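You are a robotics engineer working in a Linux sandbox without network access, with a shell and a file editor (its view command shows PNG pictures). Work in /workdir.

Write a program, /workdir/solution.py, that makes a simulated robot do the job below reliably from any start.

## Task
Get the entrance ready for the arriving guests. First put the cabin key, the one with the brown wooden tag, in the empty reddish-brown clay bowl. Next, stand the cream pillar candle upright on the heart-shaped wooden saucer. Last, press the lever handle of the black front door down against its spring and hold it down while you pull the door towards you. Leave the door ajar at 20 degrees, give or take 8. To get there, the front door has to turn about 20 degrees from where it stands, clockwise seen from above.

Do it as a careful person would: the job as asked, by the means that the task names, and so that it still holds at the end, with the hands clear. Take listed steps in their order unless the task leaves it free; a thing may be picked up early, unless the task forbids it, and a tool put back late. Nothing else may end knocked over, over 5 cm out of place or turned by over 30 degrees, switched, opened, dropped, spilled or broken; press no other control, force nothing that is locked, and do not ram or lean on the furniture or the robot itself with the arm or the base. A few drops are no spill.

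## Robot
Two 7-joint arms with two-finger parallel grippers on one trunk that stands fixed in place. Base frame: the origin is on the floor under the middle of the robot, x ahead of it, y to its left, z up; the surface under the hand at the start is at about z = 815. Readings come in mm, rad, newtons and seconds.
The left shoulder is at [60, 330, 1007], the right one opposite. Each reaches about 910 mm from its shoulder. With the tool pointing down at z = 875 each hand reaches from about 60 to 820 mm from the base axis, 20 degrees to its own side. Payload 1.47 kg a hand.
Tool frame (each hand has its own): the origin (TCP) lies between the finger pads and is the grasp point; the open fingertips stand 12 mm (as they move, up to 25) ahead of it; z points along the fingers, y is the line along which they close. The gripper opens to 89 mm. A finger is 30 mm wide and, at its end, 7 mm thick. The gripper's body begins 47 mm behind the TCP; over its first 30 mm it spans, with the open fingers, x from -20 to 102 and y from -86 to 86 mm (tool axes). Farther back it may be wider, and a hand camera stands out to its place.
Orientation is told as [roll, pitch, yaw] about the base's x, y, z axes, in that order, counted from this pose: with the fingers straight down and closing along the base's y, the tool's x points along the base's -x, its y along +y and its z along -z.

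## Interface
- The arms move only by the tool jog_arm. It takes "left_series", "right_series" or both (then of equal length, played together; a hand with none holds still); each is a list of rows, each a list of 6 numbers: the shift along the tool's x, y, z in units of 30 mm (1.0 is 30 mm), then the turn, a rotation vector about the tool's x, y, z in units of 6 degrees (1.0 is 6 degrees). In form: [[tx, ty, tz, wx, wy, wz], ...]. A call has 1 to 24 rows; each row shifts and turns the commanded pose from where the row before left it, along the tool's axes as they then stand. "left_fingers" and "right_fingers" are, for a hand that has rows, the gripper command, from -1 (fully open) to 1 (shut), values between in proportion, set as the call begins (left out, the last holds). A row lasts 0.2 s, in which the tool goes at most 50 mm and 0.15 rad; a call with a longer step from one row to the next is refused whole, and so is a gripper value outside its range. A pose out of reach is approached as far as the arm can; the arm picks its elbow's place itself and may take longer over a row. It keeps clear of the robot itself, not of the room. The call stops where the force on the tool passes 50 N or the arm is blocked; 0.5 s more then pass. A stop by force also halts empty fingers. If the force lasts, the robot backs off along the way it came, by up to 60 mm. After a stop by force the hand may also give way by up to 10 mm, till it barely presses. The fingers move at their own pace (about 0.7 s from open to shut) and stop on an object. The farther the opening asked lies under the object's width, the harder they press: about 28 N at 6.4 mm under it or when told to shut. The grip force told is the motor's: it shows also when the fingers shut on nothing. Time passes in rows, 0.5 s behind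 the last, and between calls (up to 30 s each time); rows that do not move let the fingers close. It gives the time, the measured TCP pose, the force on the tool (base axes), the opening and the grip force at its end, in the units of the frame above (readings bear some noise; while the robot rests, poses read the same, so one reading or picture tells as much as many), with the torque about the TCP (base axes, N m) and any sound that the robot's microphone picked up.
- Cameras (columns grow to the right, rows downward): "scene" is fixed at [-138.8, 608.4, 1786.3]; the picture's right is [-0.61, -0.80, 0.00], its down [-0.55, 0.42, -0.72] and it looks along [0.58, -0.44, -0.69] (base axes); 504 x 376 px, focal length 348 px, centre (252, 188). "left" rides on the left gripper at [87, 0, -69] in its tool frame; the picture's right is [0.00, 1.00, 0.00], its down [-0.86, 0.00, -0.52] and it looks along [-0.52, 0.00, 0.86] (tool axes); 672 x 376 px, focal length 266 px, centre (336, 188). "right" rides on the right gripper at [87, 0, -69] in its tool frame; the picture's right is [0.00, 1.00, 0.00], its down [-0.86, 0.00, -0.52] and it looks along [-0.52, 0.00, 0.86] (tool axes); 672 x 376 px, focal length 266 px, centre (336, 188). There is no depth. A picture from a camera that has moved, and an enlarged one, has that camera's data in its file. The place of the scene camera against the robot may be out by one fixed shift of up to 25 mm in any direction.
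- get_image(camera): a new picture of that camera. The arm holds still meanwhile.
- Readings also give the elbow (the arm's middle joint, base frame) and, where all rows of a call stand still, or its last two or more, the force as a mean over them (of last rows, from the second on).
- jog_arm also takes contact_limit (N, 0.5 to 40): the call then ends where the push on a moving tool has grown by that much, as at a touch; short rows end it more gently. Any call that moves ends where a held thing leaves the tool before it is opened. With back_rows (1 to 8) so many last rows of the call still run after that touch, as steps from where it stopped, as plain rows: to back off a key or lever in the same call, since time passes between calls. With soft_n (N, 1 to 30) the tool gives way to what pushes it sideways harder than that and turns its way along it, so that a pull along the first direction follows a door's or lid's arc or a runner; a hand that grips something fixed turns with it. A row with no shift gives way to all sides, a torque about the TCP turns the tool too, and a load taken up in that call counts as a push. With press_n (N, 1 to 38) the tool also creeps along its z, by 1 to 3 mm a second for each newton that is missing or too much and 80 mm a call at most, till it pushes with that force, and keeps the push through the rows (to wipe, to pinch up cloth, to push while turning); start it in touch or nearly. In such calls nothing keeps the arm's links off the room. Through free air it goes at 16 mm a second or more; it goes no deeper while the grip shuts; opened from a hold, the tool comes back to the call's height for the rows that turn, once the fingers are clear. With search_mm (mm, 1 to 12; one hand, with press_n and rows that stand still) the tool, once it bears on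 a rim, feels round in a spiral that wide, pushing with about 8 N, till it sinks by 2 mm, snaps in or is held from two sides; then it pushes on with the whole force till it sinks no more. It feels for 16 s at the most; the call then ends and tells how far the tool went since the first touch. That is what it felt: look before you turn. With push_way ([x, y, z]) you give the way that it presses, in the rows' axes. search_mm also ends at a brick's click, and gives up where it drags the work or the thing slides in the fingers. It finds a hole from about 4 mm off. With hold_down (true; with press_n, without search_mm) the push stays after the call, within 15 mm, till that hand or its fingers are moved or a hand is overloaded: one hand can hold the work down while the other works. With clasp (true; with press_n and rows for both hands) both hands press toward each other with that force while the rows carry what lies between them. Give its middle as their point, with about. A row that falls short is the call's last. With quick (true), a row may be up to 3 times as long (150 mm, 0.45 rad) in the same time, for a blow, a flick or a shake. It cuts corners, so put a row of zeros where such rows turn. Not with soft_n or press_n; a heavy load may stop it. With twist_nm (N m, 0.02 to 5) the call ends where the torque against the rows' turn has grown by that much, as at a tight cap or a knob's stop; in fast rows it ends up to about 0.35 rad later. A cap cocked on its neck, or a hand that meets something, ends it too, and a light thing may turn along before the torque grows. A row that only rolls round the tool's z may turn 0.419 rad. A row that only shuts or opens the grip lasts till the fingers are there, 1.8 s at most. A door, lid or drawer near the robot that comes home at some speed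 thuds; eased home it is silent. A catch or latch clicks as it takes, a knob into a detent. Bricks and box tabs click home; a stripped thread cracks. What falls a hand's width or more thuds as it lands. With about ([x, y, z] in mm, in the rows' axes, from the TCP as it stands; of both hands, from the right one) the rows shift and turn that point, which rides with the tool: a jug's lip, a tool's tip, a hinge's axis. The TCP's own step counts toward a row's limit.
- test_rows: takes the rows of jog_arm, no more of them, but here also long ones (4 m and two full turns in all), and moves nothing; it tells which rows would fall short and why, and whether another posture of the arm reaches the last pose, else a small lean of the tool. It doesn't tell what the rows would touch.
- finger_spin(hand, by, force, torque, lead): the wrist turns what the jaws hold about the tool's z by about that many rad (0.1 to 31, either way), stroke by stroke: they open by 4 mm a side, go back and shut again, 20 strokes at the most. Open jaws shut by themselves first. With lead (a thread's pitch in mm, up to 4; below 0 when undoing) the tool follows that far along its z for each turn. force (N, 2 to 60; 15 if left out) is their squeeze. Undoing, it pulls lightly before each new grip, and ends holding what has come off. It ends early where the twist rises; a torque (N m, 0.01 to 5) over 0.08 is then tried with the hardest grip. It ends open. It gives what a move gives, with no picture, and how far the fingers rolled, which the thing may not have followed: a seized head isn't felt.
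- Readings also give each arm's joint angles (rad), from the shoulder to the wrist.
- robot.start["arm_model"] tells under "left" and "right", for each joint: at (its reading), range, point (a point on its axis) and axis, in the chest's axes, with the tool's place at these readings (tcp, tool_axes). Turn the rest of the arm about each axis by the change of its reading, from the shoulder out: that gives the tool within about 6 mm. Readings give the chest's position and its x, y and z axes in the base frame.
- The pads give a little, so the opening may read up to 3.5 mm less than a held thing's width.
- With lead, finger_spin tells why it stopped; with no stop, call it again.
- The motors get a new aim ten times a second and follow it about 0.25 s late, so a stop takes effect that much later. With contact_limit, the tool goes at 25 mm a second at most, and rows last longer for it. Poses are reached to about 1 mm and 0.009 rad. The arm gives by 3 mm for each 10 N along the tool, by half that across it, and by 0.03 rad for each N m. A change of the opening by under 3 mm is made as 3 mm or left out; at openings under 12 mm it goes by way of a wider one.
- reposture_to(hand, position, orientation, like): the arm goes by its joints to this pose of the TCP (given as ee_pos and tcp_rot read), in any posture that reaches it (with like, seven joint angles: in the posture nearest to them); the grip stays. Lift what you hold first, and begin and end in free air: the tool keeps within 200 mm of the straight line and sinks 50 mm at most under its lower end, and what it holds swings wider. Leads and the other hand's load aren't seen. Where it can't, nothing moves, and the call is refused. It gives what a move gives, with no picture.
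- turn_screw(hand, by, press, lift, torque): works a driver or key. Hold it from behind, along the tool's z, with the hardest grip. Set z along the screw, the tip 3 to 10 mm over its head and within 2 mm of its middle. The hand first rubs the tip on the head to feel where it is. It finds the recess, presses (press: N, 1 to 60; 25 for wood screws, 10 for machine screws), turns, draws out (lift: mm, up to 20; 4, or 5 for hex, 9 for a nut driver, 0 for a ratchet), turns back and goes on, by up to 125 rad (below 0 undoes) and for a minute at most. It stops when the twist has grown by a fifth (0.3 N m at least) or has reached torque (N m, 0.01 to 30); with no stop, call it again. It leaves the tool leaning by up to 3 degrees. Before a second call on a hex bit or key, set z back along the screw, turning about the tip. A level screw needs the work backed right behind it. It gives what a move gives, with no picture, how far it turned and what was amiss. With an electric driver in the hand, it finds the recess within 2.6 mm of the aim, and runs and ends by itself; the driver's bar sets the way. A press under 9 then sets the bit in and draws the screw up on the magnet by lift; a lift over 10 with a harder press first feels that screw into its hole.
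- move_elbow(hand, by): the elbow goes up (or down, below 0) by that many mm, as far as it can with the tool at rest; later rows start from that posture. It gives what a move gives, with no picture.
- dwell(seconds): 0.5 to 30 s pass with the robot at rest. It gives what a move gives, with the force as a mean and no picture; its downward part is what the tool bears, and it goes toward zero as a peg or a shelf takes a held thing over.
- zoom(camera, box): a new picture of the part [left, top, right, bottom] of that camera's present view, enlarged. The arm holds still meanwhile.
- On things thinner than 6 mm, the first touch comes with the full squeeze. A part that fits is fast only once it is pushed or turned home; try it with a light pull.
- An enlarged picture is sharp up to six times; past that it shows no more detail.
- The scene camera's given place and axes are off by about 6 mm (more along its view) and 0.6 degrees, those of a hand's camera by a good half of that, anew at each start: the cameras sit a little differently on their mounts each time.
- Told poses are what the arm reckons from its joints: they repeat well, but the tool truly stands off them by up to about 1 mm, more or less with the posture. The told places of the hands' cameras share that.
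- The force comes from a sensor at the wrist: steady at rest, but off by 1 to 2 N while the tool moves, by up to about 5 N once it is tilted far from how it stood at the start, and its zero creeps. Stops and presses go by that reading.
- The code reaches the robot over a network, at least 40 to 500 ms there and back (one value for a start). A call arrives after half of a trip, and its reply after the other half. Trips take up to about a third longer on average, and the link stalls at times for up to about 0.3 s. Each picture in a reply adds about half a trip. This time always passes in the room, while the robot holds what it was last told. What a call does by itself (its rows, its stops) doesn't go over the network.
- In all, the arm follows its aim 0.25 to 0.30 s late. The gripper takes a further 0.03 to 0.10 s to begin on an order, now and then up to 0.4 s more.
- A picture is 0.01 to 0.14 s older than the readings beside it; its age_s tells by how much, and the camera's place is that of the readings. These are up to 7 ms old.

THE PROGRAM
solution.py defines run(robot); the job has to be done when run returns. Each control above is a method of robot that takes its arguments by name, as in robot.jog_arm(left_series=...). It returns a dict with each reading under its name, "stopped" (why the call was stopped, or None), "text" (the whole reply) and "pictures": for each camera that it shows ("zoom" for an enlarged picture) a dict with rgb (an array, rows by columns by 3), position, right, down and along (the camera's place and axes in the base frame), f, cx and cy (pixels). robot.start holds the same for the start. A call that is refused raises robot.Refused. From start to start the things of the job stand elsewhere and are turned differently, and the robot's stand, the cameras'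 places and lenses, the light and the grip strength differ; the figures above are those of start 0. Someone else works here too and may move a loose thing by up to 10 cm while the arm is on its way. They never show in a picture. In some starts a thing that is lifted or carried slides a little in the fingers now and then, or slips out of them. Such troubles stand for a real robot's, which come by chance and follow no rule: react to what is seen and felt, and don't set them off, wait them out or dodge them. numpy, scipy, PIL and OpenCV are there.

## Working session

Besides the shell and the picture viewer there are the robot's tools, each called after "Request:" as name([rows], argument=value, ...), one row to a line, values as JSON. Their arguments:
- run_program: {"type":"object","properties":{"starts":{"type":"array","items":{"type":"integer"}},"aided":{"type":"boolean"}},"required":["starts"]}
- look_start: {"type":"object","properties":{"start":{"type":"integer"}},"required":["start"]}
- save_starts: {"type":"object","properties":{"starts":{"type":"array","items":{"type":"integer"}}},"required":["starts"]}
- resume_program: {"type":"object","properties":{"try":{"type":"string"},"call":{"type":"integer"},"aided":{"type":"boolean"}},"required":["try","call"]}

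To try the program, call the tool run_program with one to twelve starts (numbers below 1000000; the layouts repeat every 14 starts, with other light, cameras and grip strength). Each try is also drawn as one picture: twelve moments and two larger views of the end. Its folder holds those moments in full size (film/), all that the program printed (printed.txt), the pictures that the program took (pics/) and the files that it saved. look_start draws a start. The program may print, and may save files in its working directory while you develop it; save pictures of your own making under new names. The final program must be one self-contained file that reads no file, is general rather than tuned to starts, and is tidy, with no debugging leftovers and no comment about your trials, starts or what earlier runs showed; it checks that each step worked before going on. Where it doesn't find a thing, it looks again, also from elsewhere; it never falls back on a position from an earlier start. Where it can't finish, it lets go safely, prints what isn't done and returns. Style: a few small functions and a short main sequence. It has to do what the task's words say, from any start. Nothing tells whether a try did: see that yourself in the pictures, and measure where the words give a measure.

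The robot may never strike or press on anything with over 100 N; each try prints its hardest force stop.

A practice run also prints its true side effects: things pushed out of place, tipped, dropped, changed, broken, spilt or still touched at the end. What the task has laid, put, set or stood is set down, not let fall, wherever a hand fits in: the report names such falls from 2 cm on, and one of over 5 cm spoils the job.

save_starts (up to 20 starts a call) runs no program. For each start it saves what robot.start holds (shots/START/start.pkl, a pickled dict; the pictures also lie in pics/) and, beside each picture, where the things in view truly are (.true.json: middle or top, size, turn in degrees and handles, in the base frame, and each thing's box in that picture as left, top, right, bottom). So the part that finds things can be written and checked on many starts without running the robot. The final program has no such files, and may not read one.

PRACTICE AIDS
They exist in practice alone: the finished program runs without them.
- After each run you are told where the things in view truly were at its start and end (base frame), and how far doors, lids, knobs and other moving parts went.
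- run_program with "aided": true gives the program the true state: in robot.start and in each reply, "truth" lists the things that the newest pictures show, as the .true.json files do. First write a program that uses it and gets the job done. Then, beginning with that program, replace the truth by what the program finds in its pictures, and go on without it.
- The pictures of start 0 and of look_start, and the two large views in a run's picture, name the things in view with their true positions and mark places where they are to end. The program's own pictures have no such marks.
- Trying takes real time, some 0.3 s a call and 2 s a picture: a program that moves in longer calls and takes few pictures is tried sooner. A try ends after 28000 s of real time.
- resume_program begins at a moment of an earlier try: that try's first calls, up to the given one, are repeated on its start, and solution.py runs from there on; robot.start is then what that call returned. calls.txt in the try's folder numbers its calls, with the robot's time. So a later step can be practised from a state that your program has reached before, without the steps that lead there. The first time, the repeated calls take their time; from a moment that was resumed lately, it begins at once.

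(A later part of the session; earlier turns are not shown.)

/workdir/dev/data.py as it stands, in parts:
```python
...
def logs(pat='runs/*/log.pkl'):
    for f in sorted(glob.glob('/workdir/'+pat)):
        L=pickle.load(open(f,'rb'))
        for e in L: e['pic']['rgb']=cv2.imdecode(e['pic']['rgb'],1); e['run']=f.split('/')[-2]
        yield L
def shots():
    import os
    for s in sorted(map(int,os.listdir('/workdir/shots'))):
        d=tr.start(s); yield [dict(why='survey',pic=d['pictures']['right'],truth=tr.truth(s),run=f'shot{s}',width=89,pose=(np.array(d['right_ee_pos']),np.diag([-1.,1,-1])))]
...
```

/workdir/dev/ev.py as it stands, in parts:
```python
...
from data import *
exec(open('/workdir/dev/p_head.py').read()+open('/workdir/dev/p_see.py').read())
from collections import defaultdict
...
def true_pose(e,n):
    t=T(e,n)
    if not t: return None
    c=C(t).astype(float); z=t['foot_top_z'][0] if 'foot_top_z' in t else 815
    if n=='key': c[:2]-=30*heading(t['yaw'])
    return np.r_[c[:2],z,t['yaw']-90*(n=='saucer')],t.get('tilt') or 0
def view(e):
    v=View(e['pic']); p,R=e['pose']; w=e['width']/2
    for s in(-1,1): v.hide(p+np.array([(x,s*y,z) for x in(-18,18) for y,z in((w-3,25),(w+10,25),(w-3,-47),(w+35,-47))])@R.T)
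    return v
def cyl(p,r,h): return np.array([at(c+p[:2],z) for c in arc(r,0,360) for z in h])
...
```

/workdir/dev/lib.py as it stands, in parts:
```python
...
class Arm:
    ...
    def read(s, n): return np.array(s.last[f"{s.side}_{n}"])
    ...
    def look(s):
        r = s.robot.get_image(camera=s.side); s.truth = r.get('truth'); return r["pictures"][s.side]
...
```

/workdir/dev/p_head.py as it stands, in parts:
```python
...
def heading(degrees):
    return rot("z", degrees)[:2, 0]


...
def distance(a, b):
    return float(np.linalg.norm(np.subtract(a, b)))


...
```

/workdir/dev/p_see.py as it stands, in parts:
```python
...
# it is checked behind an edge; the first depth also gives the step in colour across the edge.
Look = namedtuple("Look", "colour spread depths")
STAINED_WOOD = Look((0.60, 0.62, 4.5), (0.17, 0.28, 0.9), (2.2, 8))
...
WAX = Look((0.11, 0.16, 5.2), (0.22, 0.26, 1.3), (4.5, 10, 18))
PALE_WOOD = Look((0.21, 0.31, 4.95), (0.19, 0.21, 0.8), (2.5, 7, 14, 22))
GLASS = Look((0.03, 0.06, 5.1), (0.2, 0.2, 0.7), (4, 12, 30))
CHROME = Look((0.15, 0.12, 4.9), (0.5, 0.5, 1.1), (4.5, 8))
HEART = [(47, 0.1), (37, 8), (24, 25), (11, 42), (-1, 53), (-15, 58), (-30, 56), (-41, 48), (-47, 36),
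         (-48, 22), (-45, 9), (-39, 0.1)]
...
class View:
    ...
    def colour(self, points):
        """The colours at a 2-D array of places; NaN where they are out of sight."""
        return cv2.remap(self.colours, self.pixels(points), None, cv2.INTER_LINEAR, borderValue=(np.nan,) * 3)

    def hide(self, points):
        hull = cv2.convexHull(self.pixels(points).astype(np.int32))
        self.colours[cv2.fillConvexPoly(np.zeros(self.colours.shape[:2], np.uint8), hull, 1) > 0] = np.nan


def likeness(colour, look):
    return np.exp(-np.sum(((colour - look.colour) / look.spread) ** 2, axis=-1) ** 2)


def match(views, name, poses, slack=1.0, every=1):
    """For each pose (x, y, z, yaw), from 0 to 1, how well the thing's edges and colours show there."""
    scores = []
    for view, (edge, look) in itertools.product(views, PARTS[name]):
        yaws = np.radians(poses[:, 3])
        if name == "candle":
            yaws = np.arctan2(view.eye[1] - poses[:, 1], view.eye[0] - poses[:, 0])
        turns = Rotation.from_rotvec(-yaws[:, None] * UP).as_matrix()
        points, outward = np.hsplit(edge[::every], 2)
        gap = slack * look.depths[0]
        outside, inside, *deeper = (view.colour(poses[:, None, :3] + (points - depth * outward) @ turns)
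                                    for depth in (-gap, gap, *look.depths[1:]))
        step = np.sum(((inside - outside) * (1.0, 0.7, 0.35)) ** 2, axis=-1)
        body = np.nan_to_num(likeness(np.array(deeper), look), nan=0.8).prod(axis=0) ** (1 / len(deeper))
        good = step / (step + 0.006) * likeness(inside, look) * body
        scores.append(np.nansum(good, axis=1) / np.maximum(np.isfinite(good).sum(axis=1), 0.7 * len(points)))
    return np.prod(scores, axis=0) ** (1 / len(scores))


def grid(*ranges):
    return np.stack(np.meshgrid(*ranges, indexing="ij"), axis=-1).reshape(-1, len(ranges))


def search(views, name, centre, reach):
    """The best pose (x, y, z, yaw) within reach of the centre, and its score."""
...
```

```bash
cd /workdir; cat /tmp/a.txt | grep -v "start11.*saucer"; python3 - <<'E'
s=open('dev/p_see.py').read()
s=s.replace("""        good = step / (step + 0.006) * likeness(inside, look) * body
""","""        mottling = np.nan_to_num(np.var(deeper, axis=0)[..., 2])
        good = step / (step + 0.006) * likeness(inside, look) * body / (1 + (mottling / look.grain ** 2))
""")
s=s.replace('"colour spread depths"','"colour spread depths grain", defaults=[1.0]').replace("(2.5, 7, 14, 22))","(2.5, 6, 10, 14, 19, 24), 0.12)")
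open('dev/p_see.py','w').write(s)
E
cat > /tmp/fp.py <<'E'
import sys; sys.path.insert(0,'/workdir/dev')
from ev import *
F=defaultdict(list)
for L in list(shots())[:28]:
    e=L[0]
    for n in ('candle','saucer'):
        tp=true_pose(e,n)[0]; v=view(e); r,hh,c={'candle':(40,103,tp[:2]),'saucer':(70,12,tp[:2])}[n]
        if n=='saucer': k=true_pose(e,'candle')[0]; v.hide(cyl(k,40,(k[2],k[2]+103)))
        cc,rr=np.array([470,-220,815.,0]),[200,360,0,180*(n=='saucer')]
        F['true',n].append(search([v],n,cc,rr)[1])
        v.hide(cyl(c,r,(815,815+hh)))
        p,s=search([v],n,cc,rr); F['false',n].append(s)
        if s>.42: print(e['run'],n,p.round(),round(s,2))
for k,v in F.items(): print(k,np.sort(v))
E
python3 /tmp/fp.py
```

```text
  bad 006_start1 5 candle low candle [-7.67 -5.4   0.    0.  ] 0.43
  bad 006_start1 26 candle over covered saucer [  -5.71   -5.57    0.   -121.84] 0.45
  bad 006_start1 27 candle down covered saucer [  -5.56   -7.17    0.   -123.19] 0.39
  bad 006_start1 28 candle left covered saucer [  -5.77   -7.69    0.   -126.26] 0.39
  bad 006_start11 5 candle low candle [ 3.77 14.27  0.    0.  ] 0.37
  bad 006_start12 5 key low key [-19.12 -34.35   1.   177.42] 0.07
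  bad 006_start12 17 candle over covered saucer [ -1.68  -1.15   0.   113.2 ] 0.43
  bad 006_start12 18 candle down covered saucer [ -73.09   44.31    0.   -129.04] 0.43
  bad 006_start12 19 candle left covered saucer [ -90.58   22.35    0.   -177.  ] 0.42
  bad 006_start12 20 survey covered saucer [-92.69  26.22   0.    93.22] 0.37
  bad 006_start2 5 candle low candle [ -3.43 -10.61   0.     0.  ] 0.5
  bad 006_start2 21 candle over covered saucer [  7.63   6.76   0.   132.13] 0.48
  bad 006_start2 22 candle down covered saucer [-8.96  5.48  0.   99.5 ] 0.47
  bad 006_start2 23 candle left covered saucer [ -9.15   5.06   0.   100.08] 0.48
  bad 006_start2 24 survey covered saucer [-38.68  86.62   0.   -76.85] 0.54
  bad 006_start3 5 key low key [  -5.11   20.69    0.   -166.76] 0.08
  bad 006_start4 14 candle over covered saucer [-76.18   9.45   0.   138.41] 0.35
  bad 006_start4 15 candle down covered saucer [-74.66  34.85   0.    56.  ] 0.41
  bad 006_start4 16 candle left covered saucer [-77.23   9.08   0.   138.94] 0.34
  bad 006_start4 17 survey covered saucer [-89.59  30.23   0.    53.14] 0.48
  bad 006_start5 24 survey covered saucer [-38.53  33.74   0.   115.8 ] 0.47
  bad 006_start6 5 candle low candle [-9.76  8.12  0.    0.  ] 0.43
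  bad 006_start6 10 candle low candle [-9.07  9.5   0.    0.  ] 0.41
  bad 006_start6 24 candle low candle [ -8.57 -10.4    0.     0.  ] 0.54
  bad 006_start6 26 candle over covered saucer [-88.1   28.82   0.   -54.56] 0.44
  bad 006_start6 27 candle down covered saucer [-87.47  29.16   0.   -54.44] 0.46
  bad 006_start6 28 candle left covered saucer [-89.14  29.51   0.   -53.63] 0.37
  bad 006_start6 29 survey covered saucer [-95.    21.53   0.   -58.3 ] 0.41
  bad 006_start7 14 candle over covered saucer [-29.21  28.99   0.   175.87] 0.62
  bad 006_start7 15 candle down covered saucer [-28.3   26.19   0.   177.77] 0.58
  bad 006_start7 16 candle left covered saucer [-28.85  28.01   0.   176.53] 0.65
  bad 006_start7 17 survey covered saucer [ -32.17   22.42    0.   -177.32] 0.45
  bad 006_start8 22 candle down covered saucer [ -10.29   37.67    0.   -177.  ] 0.42
  bad 006_start8 24 survey covered saucer [-46.96  38.56   0.   130.4 ] 0.5
  bad 006_start9 6 candle low candle [-4.61 -8.29  0.    0.  ] 0.51
  bad 006_start9 18 survey bowl [ 2.83 -9.07  0.    0.  ] 0.68
  bad 006_start9 20 candle low candle [-3.54 -8.76  0.    0.  ] 0.52
  bad 006_start9 25 survey bowl [ 2.42 -8.92  0.    0.  ] 0.68
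('survey', 'key')                 22/22 mean [-0.22 -0.85  0.    0.35] sd [2.19 3.74 0.   0.79] score [0.28 0.5  0.76] t 0.43
('survey', 'bowl')                47/49 mean [ 0.99 -1.02  0.    0.  ] sd [2.79 4.19 0.   0.  ] score [0.52 0.59 0.68] t 0.33
('survey', 'candle')              44/44 mean [ 0.28 -0.06  0.    0.  ] sd [2.13 3.41 0.   0.  ] score [0.6  0.74 0.89] t 0.27
('survey', 'saucer')              32/38 mean [-0.45  0.81  0.    0.27] sd [1.84 3.26 0.   0.41] score [0.46 0.69 0.83] t 0.82
('candle hover', 'candle')        21/21 mean [-1.5  -0.13  0.    0.  ] sd [2.52 3.15 0.   0.  ] score [0.57 0.58 0.67] t 0.16
('candle low', 'candle')          12/20 mean [ 0.6  -0.54  0.    0.  ] sd [2.15 3.8  0.   0.  ] score [0.33 0.36 0.53] t 0.16
('candle left', 'candle')         17/17 mean [-0.75 -0.15  0.    0.  ] sd [2.52 2.25 0.   0.  ] score [0.47 0.58 0.72] t 0.16
('key hover', 'key')              14/14 mean [-0.14  0.45  0.    0.5 ] sd [2.31 2.42 0.   0.55] score [0.52 0.73 0.84] t 0.47
('key low', 'key')                12/14 mean [-2.12  0.21  0.   -0.11] sd [3.6  3.08 0.   1.44] score [0.35 0.53 0.65] t 0.51
('key over', 'bowl')              12/12 mean [-1.51  1.29  0.    0.  ] sd [3.57 1.45 0.   0.  ] score [0.38 0.39 0.5 ] t 0.2
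('key down', 'bowl')              12/12 mean [-0.93  2.3   0.    0.  ] sd [4.12 2.   0.   0.  ] score [0.36 0.52 0.59] t 0.21
('key left', 'bowl')              12/12 mean [-0.94 -0.62  0.    0.  ] sd [2.74 2.26 0.   0.  ] score [0.58 0.62 0.66] t 0.2
('candle over covered', 'saucer') 7/11 mean [-0.89  0.56  0.   -1.03] sd [ 2.72  2.84  0.   62.85] score [0.32 0.39 0.56] t 0.88
('candle down covered', 'saucer') 4/11 mean [-0.2   1.78  0.    0.31] sd [2.8  0.78 0.   0.28] score [0.3  0.36 0.52] t 0.86
('candle left covered', 'saucer') 5/11 mean [0.01 2.39 0.   0.27] sd [2.01 1.29 0.   0.64] score [0.36 0.43 0.55] t 0.83
('survey covered', 'saucer')      4/11 mean [-0.36 -3.    0.    0.38] sd [1.37 2.05 0.   0.86] score [0.2  0.26 0.48] t 0.81
shot0 saucer [353.  -3. 815. 137.] 0.5
shot1 candle [574. 134. 815.   0.] 0.43
shot1 saucer [352.  -7. 815. 135.] 0.45
shot2 saucer [345.  49. 815. 133.] 0.48
shot4 saucer [354.  -1. 815. 136.] 0.43
shot7 candle [358. -38. 815.   0.] 0.7
shot8 saucer [349. -48. 815. 135.] 0.45
shot10 candle [546.  70. 815.   0.] 0.43
shot11 saucer [399.  35. 815. 134.] 0.49
shot12 saucer [376. -17. 815. -88.] 0.43
shot15 saucer [355.  -2. 815. 136.] 0.47
shot16 saucer [351.  47. 815. 135.] 0.52
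shot18 saucer [355.  -3. 815. 135.] 0.45
shot20 saucer [351.  -2. 815. 135.] 0.48
shot21 candle [355. -37. 815.   0.] 0.58
shot22 saucer [346. -53. 815. 135.] 0.48
shot24 saucer [351. -57. 815. 135.] 0.48
('true', 'candle') [0.46 0.74 0.76 0.78 0.78 0.78 0.79 0.79 0.8  0.82 0.83 0.83 0.84 0.85 0.86 0.87 0.87 0.88 0.88 0.88 0.89 0.9  0.9  0.91 0.92 0.92 0.93 0.95]
('false', 'candle') [0.26 0.28 0.31 0.32 0.32 0.33 0.33 0.33 0.35 0.35 0.36 0.36 0.36 0.36 0.37 0.37 0.38 0.38 0.38 0.39 0.39 0.41 0.41 0.42 0.43 0.43 0.58 0.7 ]
('true', 'saucer') [0.47 0.54 0.59 0.63 0.66 0.67 0.71 0.73 0.73 0.74 0.75 0.75 0.77 0.77 0.77 0.79 0.79 0.79 0.8  0.8  0.81 0.81 0.81 0.82 0.82 0.83 0.83 0.83]
('false', 'saucer') [0.25 0.26 0.26 0.28 0.29 0.3  0.3  0.3  0.31 0.31 0.32 0.32 0.33 0.39 0.4  0.43 0.43 0.45 0.45 0.45 0.47 0.48 0.48 0.48 0.48 0.49 0.5  0.52]
```

```bash
cd /workdir; python3 - <<'E'
s=open('dev/p_see.py').read()
s=s.replace("""        step = np.sum(((inside - outside) * (1.0, 0.7, 0.35)) ** 2, axis=-1)
""","""        step = np.maximum((inside - outside) @ look.step, 0) ** 2
""")
a=s.index('Look = namedtuple'); b=s.index('HEART = [')
s=s[:a]+'''Look = namedtuple("Look", "colour spread step depths grain", defaults=[1.0])
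STAINED_WOOD = Look((0.60, 0.62, 4.5), (0.17, 0.28, 0.9), (1, 0.4, 0.1), (2.2, 8))
BRASS = Look((0.50, 0.90, 3.9), (0.25, 0.36, 0.9), (0, 0.5, -0.25), (2.2, 3))
CLAY = Look((0.72, 0.53, 4.0), (0.32, 0.35, 1.5), (1, 0, 0), (3.5, 12, 30))
WAX = Look((0.11, 0.16, 5.2), (0.22, 0.26, 1.3), (-0.5, -0.5, 0.3), (4.5, 10, 18))
PALE_WOOD = Look((0.21, 0.31, 4.95), (0.19, 0.21, 0.8), (-1, -0.5, 0.2), (2.5, 6, 10, 14, 19, 24), 0.15)
GLASS = Look((0.03, 0.06, 5.1), (0.2, 0.2, 0.7), (0, 0, 0.25), (4, 12, 30))
CHROME = Look((0.15, 0.12, 4.9), (0.5, 0.5, 1.1), (0, 0, 0.25), (4.5, 8))
'''+s[b:]
open('dev/p_see.py','w').write(s)
E
cat > /tmp/st.py <<'E'
import sys; sys.path.insert(0,'/workdir/dev')
from ev import *
F=defaultdict(list); rng=np.random.default_rng(1)
for L in logs():
    for e in L:
        n={'key low':'key','candle low':'candle','candle over':'saucer','candle down':'saucer','candle left':'saucer'}.get(e['why'])
        if not n or true_pose(e,n) is None: continue
        tp=true_pose(e,n)[0]; v=view(e)
        if n=='saucer':
            k=true_pose(e,'candle')
            if k is None or distance(k[0][:2],tp[:2])>30: continue
            k=k[0]; v.hide(cyl(k,38,(k[2],k[2]+103)))
        for d in (0,15,15,25,25,45,45):
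            c=tp+np.r_[d*heading(rng.uniform(0,360)),0,0]
            F[e['why'],d].append(search([v],n,c,[6,6,0,0 if n=='candle' else 4])[1])
for k,v in F.items(): print(k,len(v),np.percentile(v,[0,10,25,50,75,90,100]))
E
(python3 /tmp/st.py > /tmp/b.txt 2>&1 &); python3 /tmp/fp.py; cat /tmp/b.txt; (python3 dev/ev.py shots > /tmp/a.txt 2>&1 &) ; python3 dev/ev.py logs | grep -v "start11.*saucer"; cat /tmp/a.txt
```

```text
shot5 candle [445. -28. 815.   0.] 0.43
shot7 candle [358. -38. 815.   0.] 0.65
shot21 candle [355. -39. 815.   0.] 0.56
('true', 'candle') [0.47 0.75 0.77 0.79 0.79 0.8  0.8  0.81 0.82 0.83 0.84 0.84 0.85 0.86 0.86 0.88 0.88 0.88 0.89 0.89 0.9  0.9  0.91 0.92 0.93 0.93 0.93 0.96]
('false', 'candle') [0.23 0.28 0.29 0.3  0.3  0.31 0.32 0.33 0.33 0.33 0.34 0.34 0.35 0.35 0.35 0.36 0.36 0.36 0.37 0.38 0.38 0.38 0.39 0.41 0.41 0.43 0.56 0.65]
('true', 'saucer') [0.5  0.58 0.63 0.67 0.67 0.72 0.74 0.77 0.78 0.79 0.79 0.79 0.81 0.82 0.82 0.83 0.84 0.84 0.84 0.84 0.84 0.85 0.85 0.86 0.86 0.87 0.87 0.88]
('false', 'saucer') [0.1  0.12 0.13 0.14 0.15 0.16 0.18 0.2  0.21 0.21 0.21 0.22 0.22 0.22 0.23 0.24 0.24 0.25 0.25 0.25 0.25 0.25 0.26 0.26 0.27 0.27 0.27 0.31]
  bad 006_start1 5 candle low candle [-7.69 -5.44  0.    0.  ] 0.43
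  bad 006_start1 27 candle down covered saucer [  -5.49   -7.23    0.   -123.74] 0.39
  bad 006_start1 28 candle left covered saucer [  -5.36   -7.48    0.   -125.35] 0.39
  bad 006_start11 5 candle low candle [ 3.75 14.26  0.    0.  ] 0.37
  bad 006_start11 12 key low key [-9.36 -4.53  0.   -1.33] 0.51
  bad 006_start12 5 key low key [-19.73 -34.81   1.   177.12] 0.07
  bad 006_start12 8 key low key [-9.95  0.86  0.    5.97] 0.24
  bad 006_start12 17 candle over covered saucer [ -1.67  -0.84   0.   112.75] 0.38
  bad 006_start12 18 candle down covered saucer [ -1.33  -1.35   0.   112.68] 0.38
  bad 006_start12 19 candle left covered saucer [ -3.23   0.03   0.   109.46] 0.4
  bad 006_start2 5 candle low candle [-5.57 -9.81  0.    0.  ] 0.45
  bad 006_start2 15 key down bowl [9.52 3.67 0.   0.  ] 0.41
  bad 006_start2 21 candle over covered saucer [ 10.51   7.74   0.   138.85] 0.44
  bad 006_start2 22 candle down covered saucer [-6.35  5.2   0.   -9.22] 0.42
  bad 006_start3 5 key low key [  -5.12   20.57    0.   -166.59] 0.08
  bad 006_start4 16 candle left covered saucer [-19.8  -13.68   0.   103.86] 0.12
  bad 006_start6 5 candle low candle [-10.16   6.45   0.     0.  ] 0.36
  bad 006_start6 10 candle low candle [-10.98   5.6    0.     0.  ] 0.37
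  bad 006_start6 24 candle low candle [ -8.67 -10.52   0.     0.  ] 0.52
  bad 006_start6 27 candle down covered saucer [  0.13   1.71   0.   115.25] 0.24
  bad 006_start6 28 candle left covered saucer [  7.52   0.37   0.   129.14] 0.24
  bad 006_start6 29 survey covered saucer [  33.58   10.88    0.   -177.  ] 0.17
  bad 006_start8 22 candle down covered saucer [ -5.51  -7.31   0.   -25.67] 0.37
  bad 006_start8 24 survey covered saucer [-4.47 13.24  0.   18.6 ] 0.37
  bad 006_start9 6 candle low candle [-4.56 -8.29  0.    0.  ] 0.51
  bad 006_start9 20 candle low candle [-3.54 -8.85  0.    0.  ] 0.52
('survey', 'key')                 22/22 mean [-0.39 -0.8   0.    0.38] sd [2.46 3.74 0.   0.74] score [0.28 0.51 0.76] t 0.45
('survey', 'bowl')                49/49 mean [ 0.31 -1.03  0.    0.  ] sd [2.68 4.09 0.   0.  ] score [0.46 0.51 0.6 ] t 0.32
('survey', 'candle')              44/44 mean [ 0.33 -0.03  0.    0.  ] sd [2.1  3.46 0.   0.  ] score [0.6  0.75 0.9 ] t 0.26
('survey', 'saucer')              32/38 mean [-0.54  0.87  0.    0.31] sd [1.84 3.25 0.   0.49] score [0.44 0.68 0.82] t 1.13
('candle hover', 'candle')        21/21 mean [-1.75 -0.08  0.    0.  ] sd [2.8  3.24 0.   0.  ] score [0.49 0.54 0.68] t 0.16
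('candle low', 'candle')          12/20 mean [ 0.64 -0.3   0.    0.  ] sd [2.32 3.81 0.   0.  ] score [0.34 0.36 0.52] t 0.16
('candle left', 'candle')         17/17 mean [-0.79 -0.17  0.    0.  ] sd [2.53 2.23 0.   0.  ] score [0.48 0.54 0.74] t 0.18
('key hover', 'key')              14/14 mean [-0.1   0.99  0.    0.53] sd [2.29 2.66 0.   0.5 ] score [0.52 0.71 0.83] t 0.43
('key low', 'key')                10/14 mean [-1.34  1.6   0.    0.18] sd [3.62 2.6  0.   0.9 ] score [0.42 0.53 0.58] t 0.48
('key over', 'bowl')              12/12 mean [-1.04  0.42  0.    0.  ] sd [3.05 2.49 0.   0.  ] score [0.3  0.31 0.46] t 0.19
('key down', 'bowl')              11/12 mean [0.53 1.95 0.   0.  ] sd [4.11 1.87 0.   0.  ] score [0.34 0.42 0.51] t 0.2
('key left', 'bowl')              12/12 mean [-0.96 -0.03  0.    0.  ] sd [3.25 2.18 0.   0.  ] score [0.51 0.52 0.6 ] t 0.18
('candle over covered', 'saucer') 10/11 mean [-0.52  1.01  0.   11.44] sd [ 2.05  1.98  0.   33.79] score [0.15 0.27 0.46] t 1.2
('candle down covered', 'saucer') 9/11 mean [-0.83  1.54  0.   24.64] sd [ 2.63  1.83  0.   47.85] score [0.14 0.22 0.42] t 1.22
('candle left covered', 'saucer') 9/11 mean [ 0.15  2.    0.   26.63] sd [ 3.23  1.71  0.   49.77] score [0.24 0.35 0.48] t 1.27
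('survey covered', 'saucer')      9/11 mean [-0.95  0.09  0.    1.22] sd [1.7  3.26 0.   1.14] score [0.2  0.25 0.4 ] t 1.1
  bad shot4 0 survey bowl [6.98 6.66 0.   0.  ] 0.62
  bad shot26 0 survey candle [-9.21 -3.49  0.    0.  ] 0.75
  bad shot34 0 survey bowl [8.83 6.56 0.   0.  ] 0.59
  bad shot36 0 survey bowl [5.64 8.18 0.   0.  ] 0.55
('survey', 'key')                 40/40 mean [0.19 0.57 0.   0.56] sd [3.01 3.   0.   1.02] score [0.44 0.58 0.75] t 0.47
('survey', 'bowl')                37/40 mean [ 0.47 -0.89  0.    0.  ] sd [2.68 3.8  0.   0.  ] score [0.49 0.5  0.57] t 0.36
('survey', 'candle')              39/40 mean [-0.01 -1.61  0.    0.  ] sd [2.69 3.29 0.   0.  ] score [0.47 0.78 0.86] t 0.28
('survey', 'saucer')              40/40 mean [-0.69 -0.18  0.    0.09] sd [2.66 2.92 0.   0.46] score [0.5  0.67 0.82] t 1.23
```

```bash
cd /workdir; cat /tmp/b.txt; cat > /tmp/m.py <<'E'
import sys; sys.path.insert(0,'/workdir/dev')
from ev import *
LL=list(logs()); ims=[]
for why in('key left','candle over'):
    k=[[e for e in L if e['why']==why][-1] for L in LL]
    ims+=[cv2.resize(e['pic']['rgb'][:,86:586],(333,250),interpolation=cv2.INTER_AREA) for e in k]
cv2.imwrite('/tmp/m.png',np.vstack([np.hstack(ims[i:i+6]) for i in range(0,24,6)])[...,::-1])
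for L in LL:
    e=[e for e in L if e['why']=='key left'][-1]; v=view(e); b=true_pose(e,'bowl')[0]
    d=grid(np.arange(-60,61,2.),np.arange(-60,61,2.),[40.]); d=d[np.hypot(d[:,0],d[:,1])<52]
    e0=[x for x in L if x['why']=='survey'][0]; e1=[x for x in L if x['why']=='survey'][-1]
    print(L[0]['run'],[ (likeness(view(x).colour((true_pose(x,'bowl')[0][:3]+d)[None]),BRASS)>.5).mean().round(3) for x in(e,e0,e1)])
E
python3 /tmp/m.py
```

```text
('candle low', 0) 23 [0.22 0.26 0.31 0.39 0.52 0.6  0.67]
('candle low', 15) 46 [0.03 0.09 0.19 0.26 0.32 0.42 0.53]
('candle low', 25) 46 [0.02 0.06 0.09 0.14 0.28 0.33 0.38]
('candle low', 45) 46 [0.   0.02 0.05 0.1  0.17 0.2  0.29]
('key low', 0) 14 [0.   0.18 0.44 0.56 0.59 0.65 0.66]
('key low', 15) 28 [0.   0.02 0.07 0.17 0.31 0.34 0.39]
('key low', 25) 28 [0.   0.   0.01 0.04 0.06 0.11 0.16]
('key low', 45) 28 [0.   0.   0.   0.   0.01 0.04 0.08]
('candle over', 0) 11 [0.23 0.29 0.33 0.51 0.56 0.63 0.63]
('candle over', 15) 22 [0.04 0.05 0.08 0.1  0.19 0.26 0.53]
('candle over', 25) 22 [0.02 0.02 0.04 0.07 0.11 0.12 0.23]
('candle over', 45) 22 [0.   0.   0.01 0.02 0.05 0.15 0.2 ]
('candle down', 0) 11 [0.17 0.24 0.32 0.45 0.54 0.6  0.62]
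('candle down', 15) 22 [0.05 0.07 0.08 0.11 0.16 0.21 0.38]
('candle down', 25) 22 [0.01 0.02 0.03 0.05 0.08 0.11 0.13]
('candle down', 45) 22 [0.   0.01 0.01 0.03 0.07 0.09 0.18]
('candle left', 0) 11 [0.19 0.24 0.35 0.45 0.58 0.59 0.63]
('candle left', 15) 22 [0.04 0.08 0.09 0.12 0.16 0.19 0.52]
('candle left', 25) 22 [0.   0.02 0.04 0.07 0.09 0.11 0.13]
('candle left', 45) 22 [0.   0.   0.02 0.03 0.05 0.06 0.2 ]
006_start1 [np.float64(0.076), np.float64(0.0), np.float64(0.056)]
006_start10 [np.float64(0.062), np.float64(0.0), np.float64(0.062)]
006_start11 [np.float64(0.088), np.float64(0.0), np.float64(0.09)]
006_start12 [np.float64(0.111), np.float64(0.0), np.float64(0.154)]
006_start2 [np.float64(0.073), np.float64(0.0), np.float64(0.099)]
006_start3 [np.float64(0.068), np.float64(0.0), np.float64(0.116)]
006_start4 [np.float64(0.071), np.float64(0.0), np.float64(0.064)]
006_start5 [np.float64(0.061), np.float64(0.0), np.float64(0.064)]
006_start6 [np.float64(0.07), np.float64(0.0), np.float64(0.058)]
006_start7 [np.float64(0.061), np.float64(0.0), np.float64(0.059)]
006_start8 [np.float64(0.062), np.float64(0.0), np.float64(0.067)]
006_start9 [np.float64(0.084), np.float64(0.0), np.float64(0.063)]
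```

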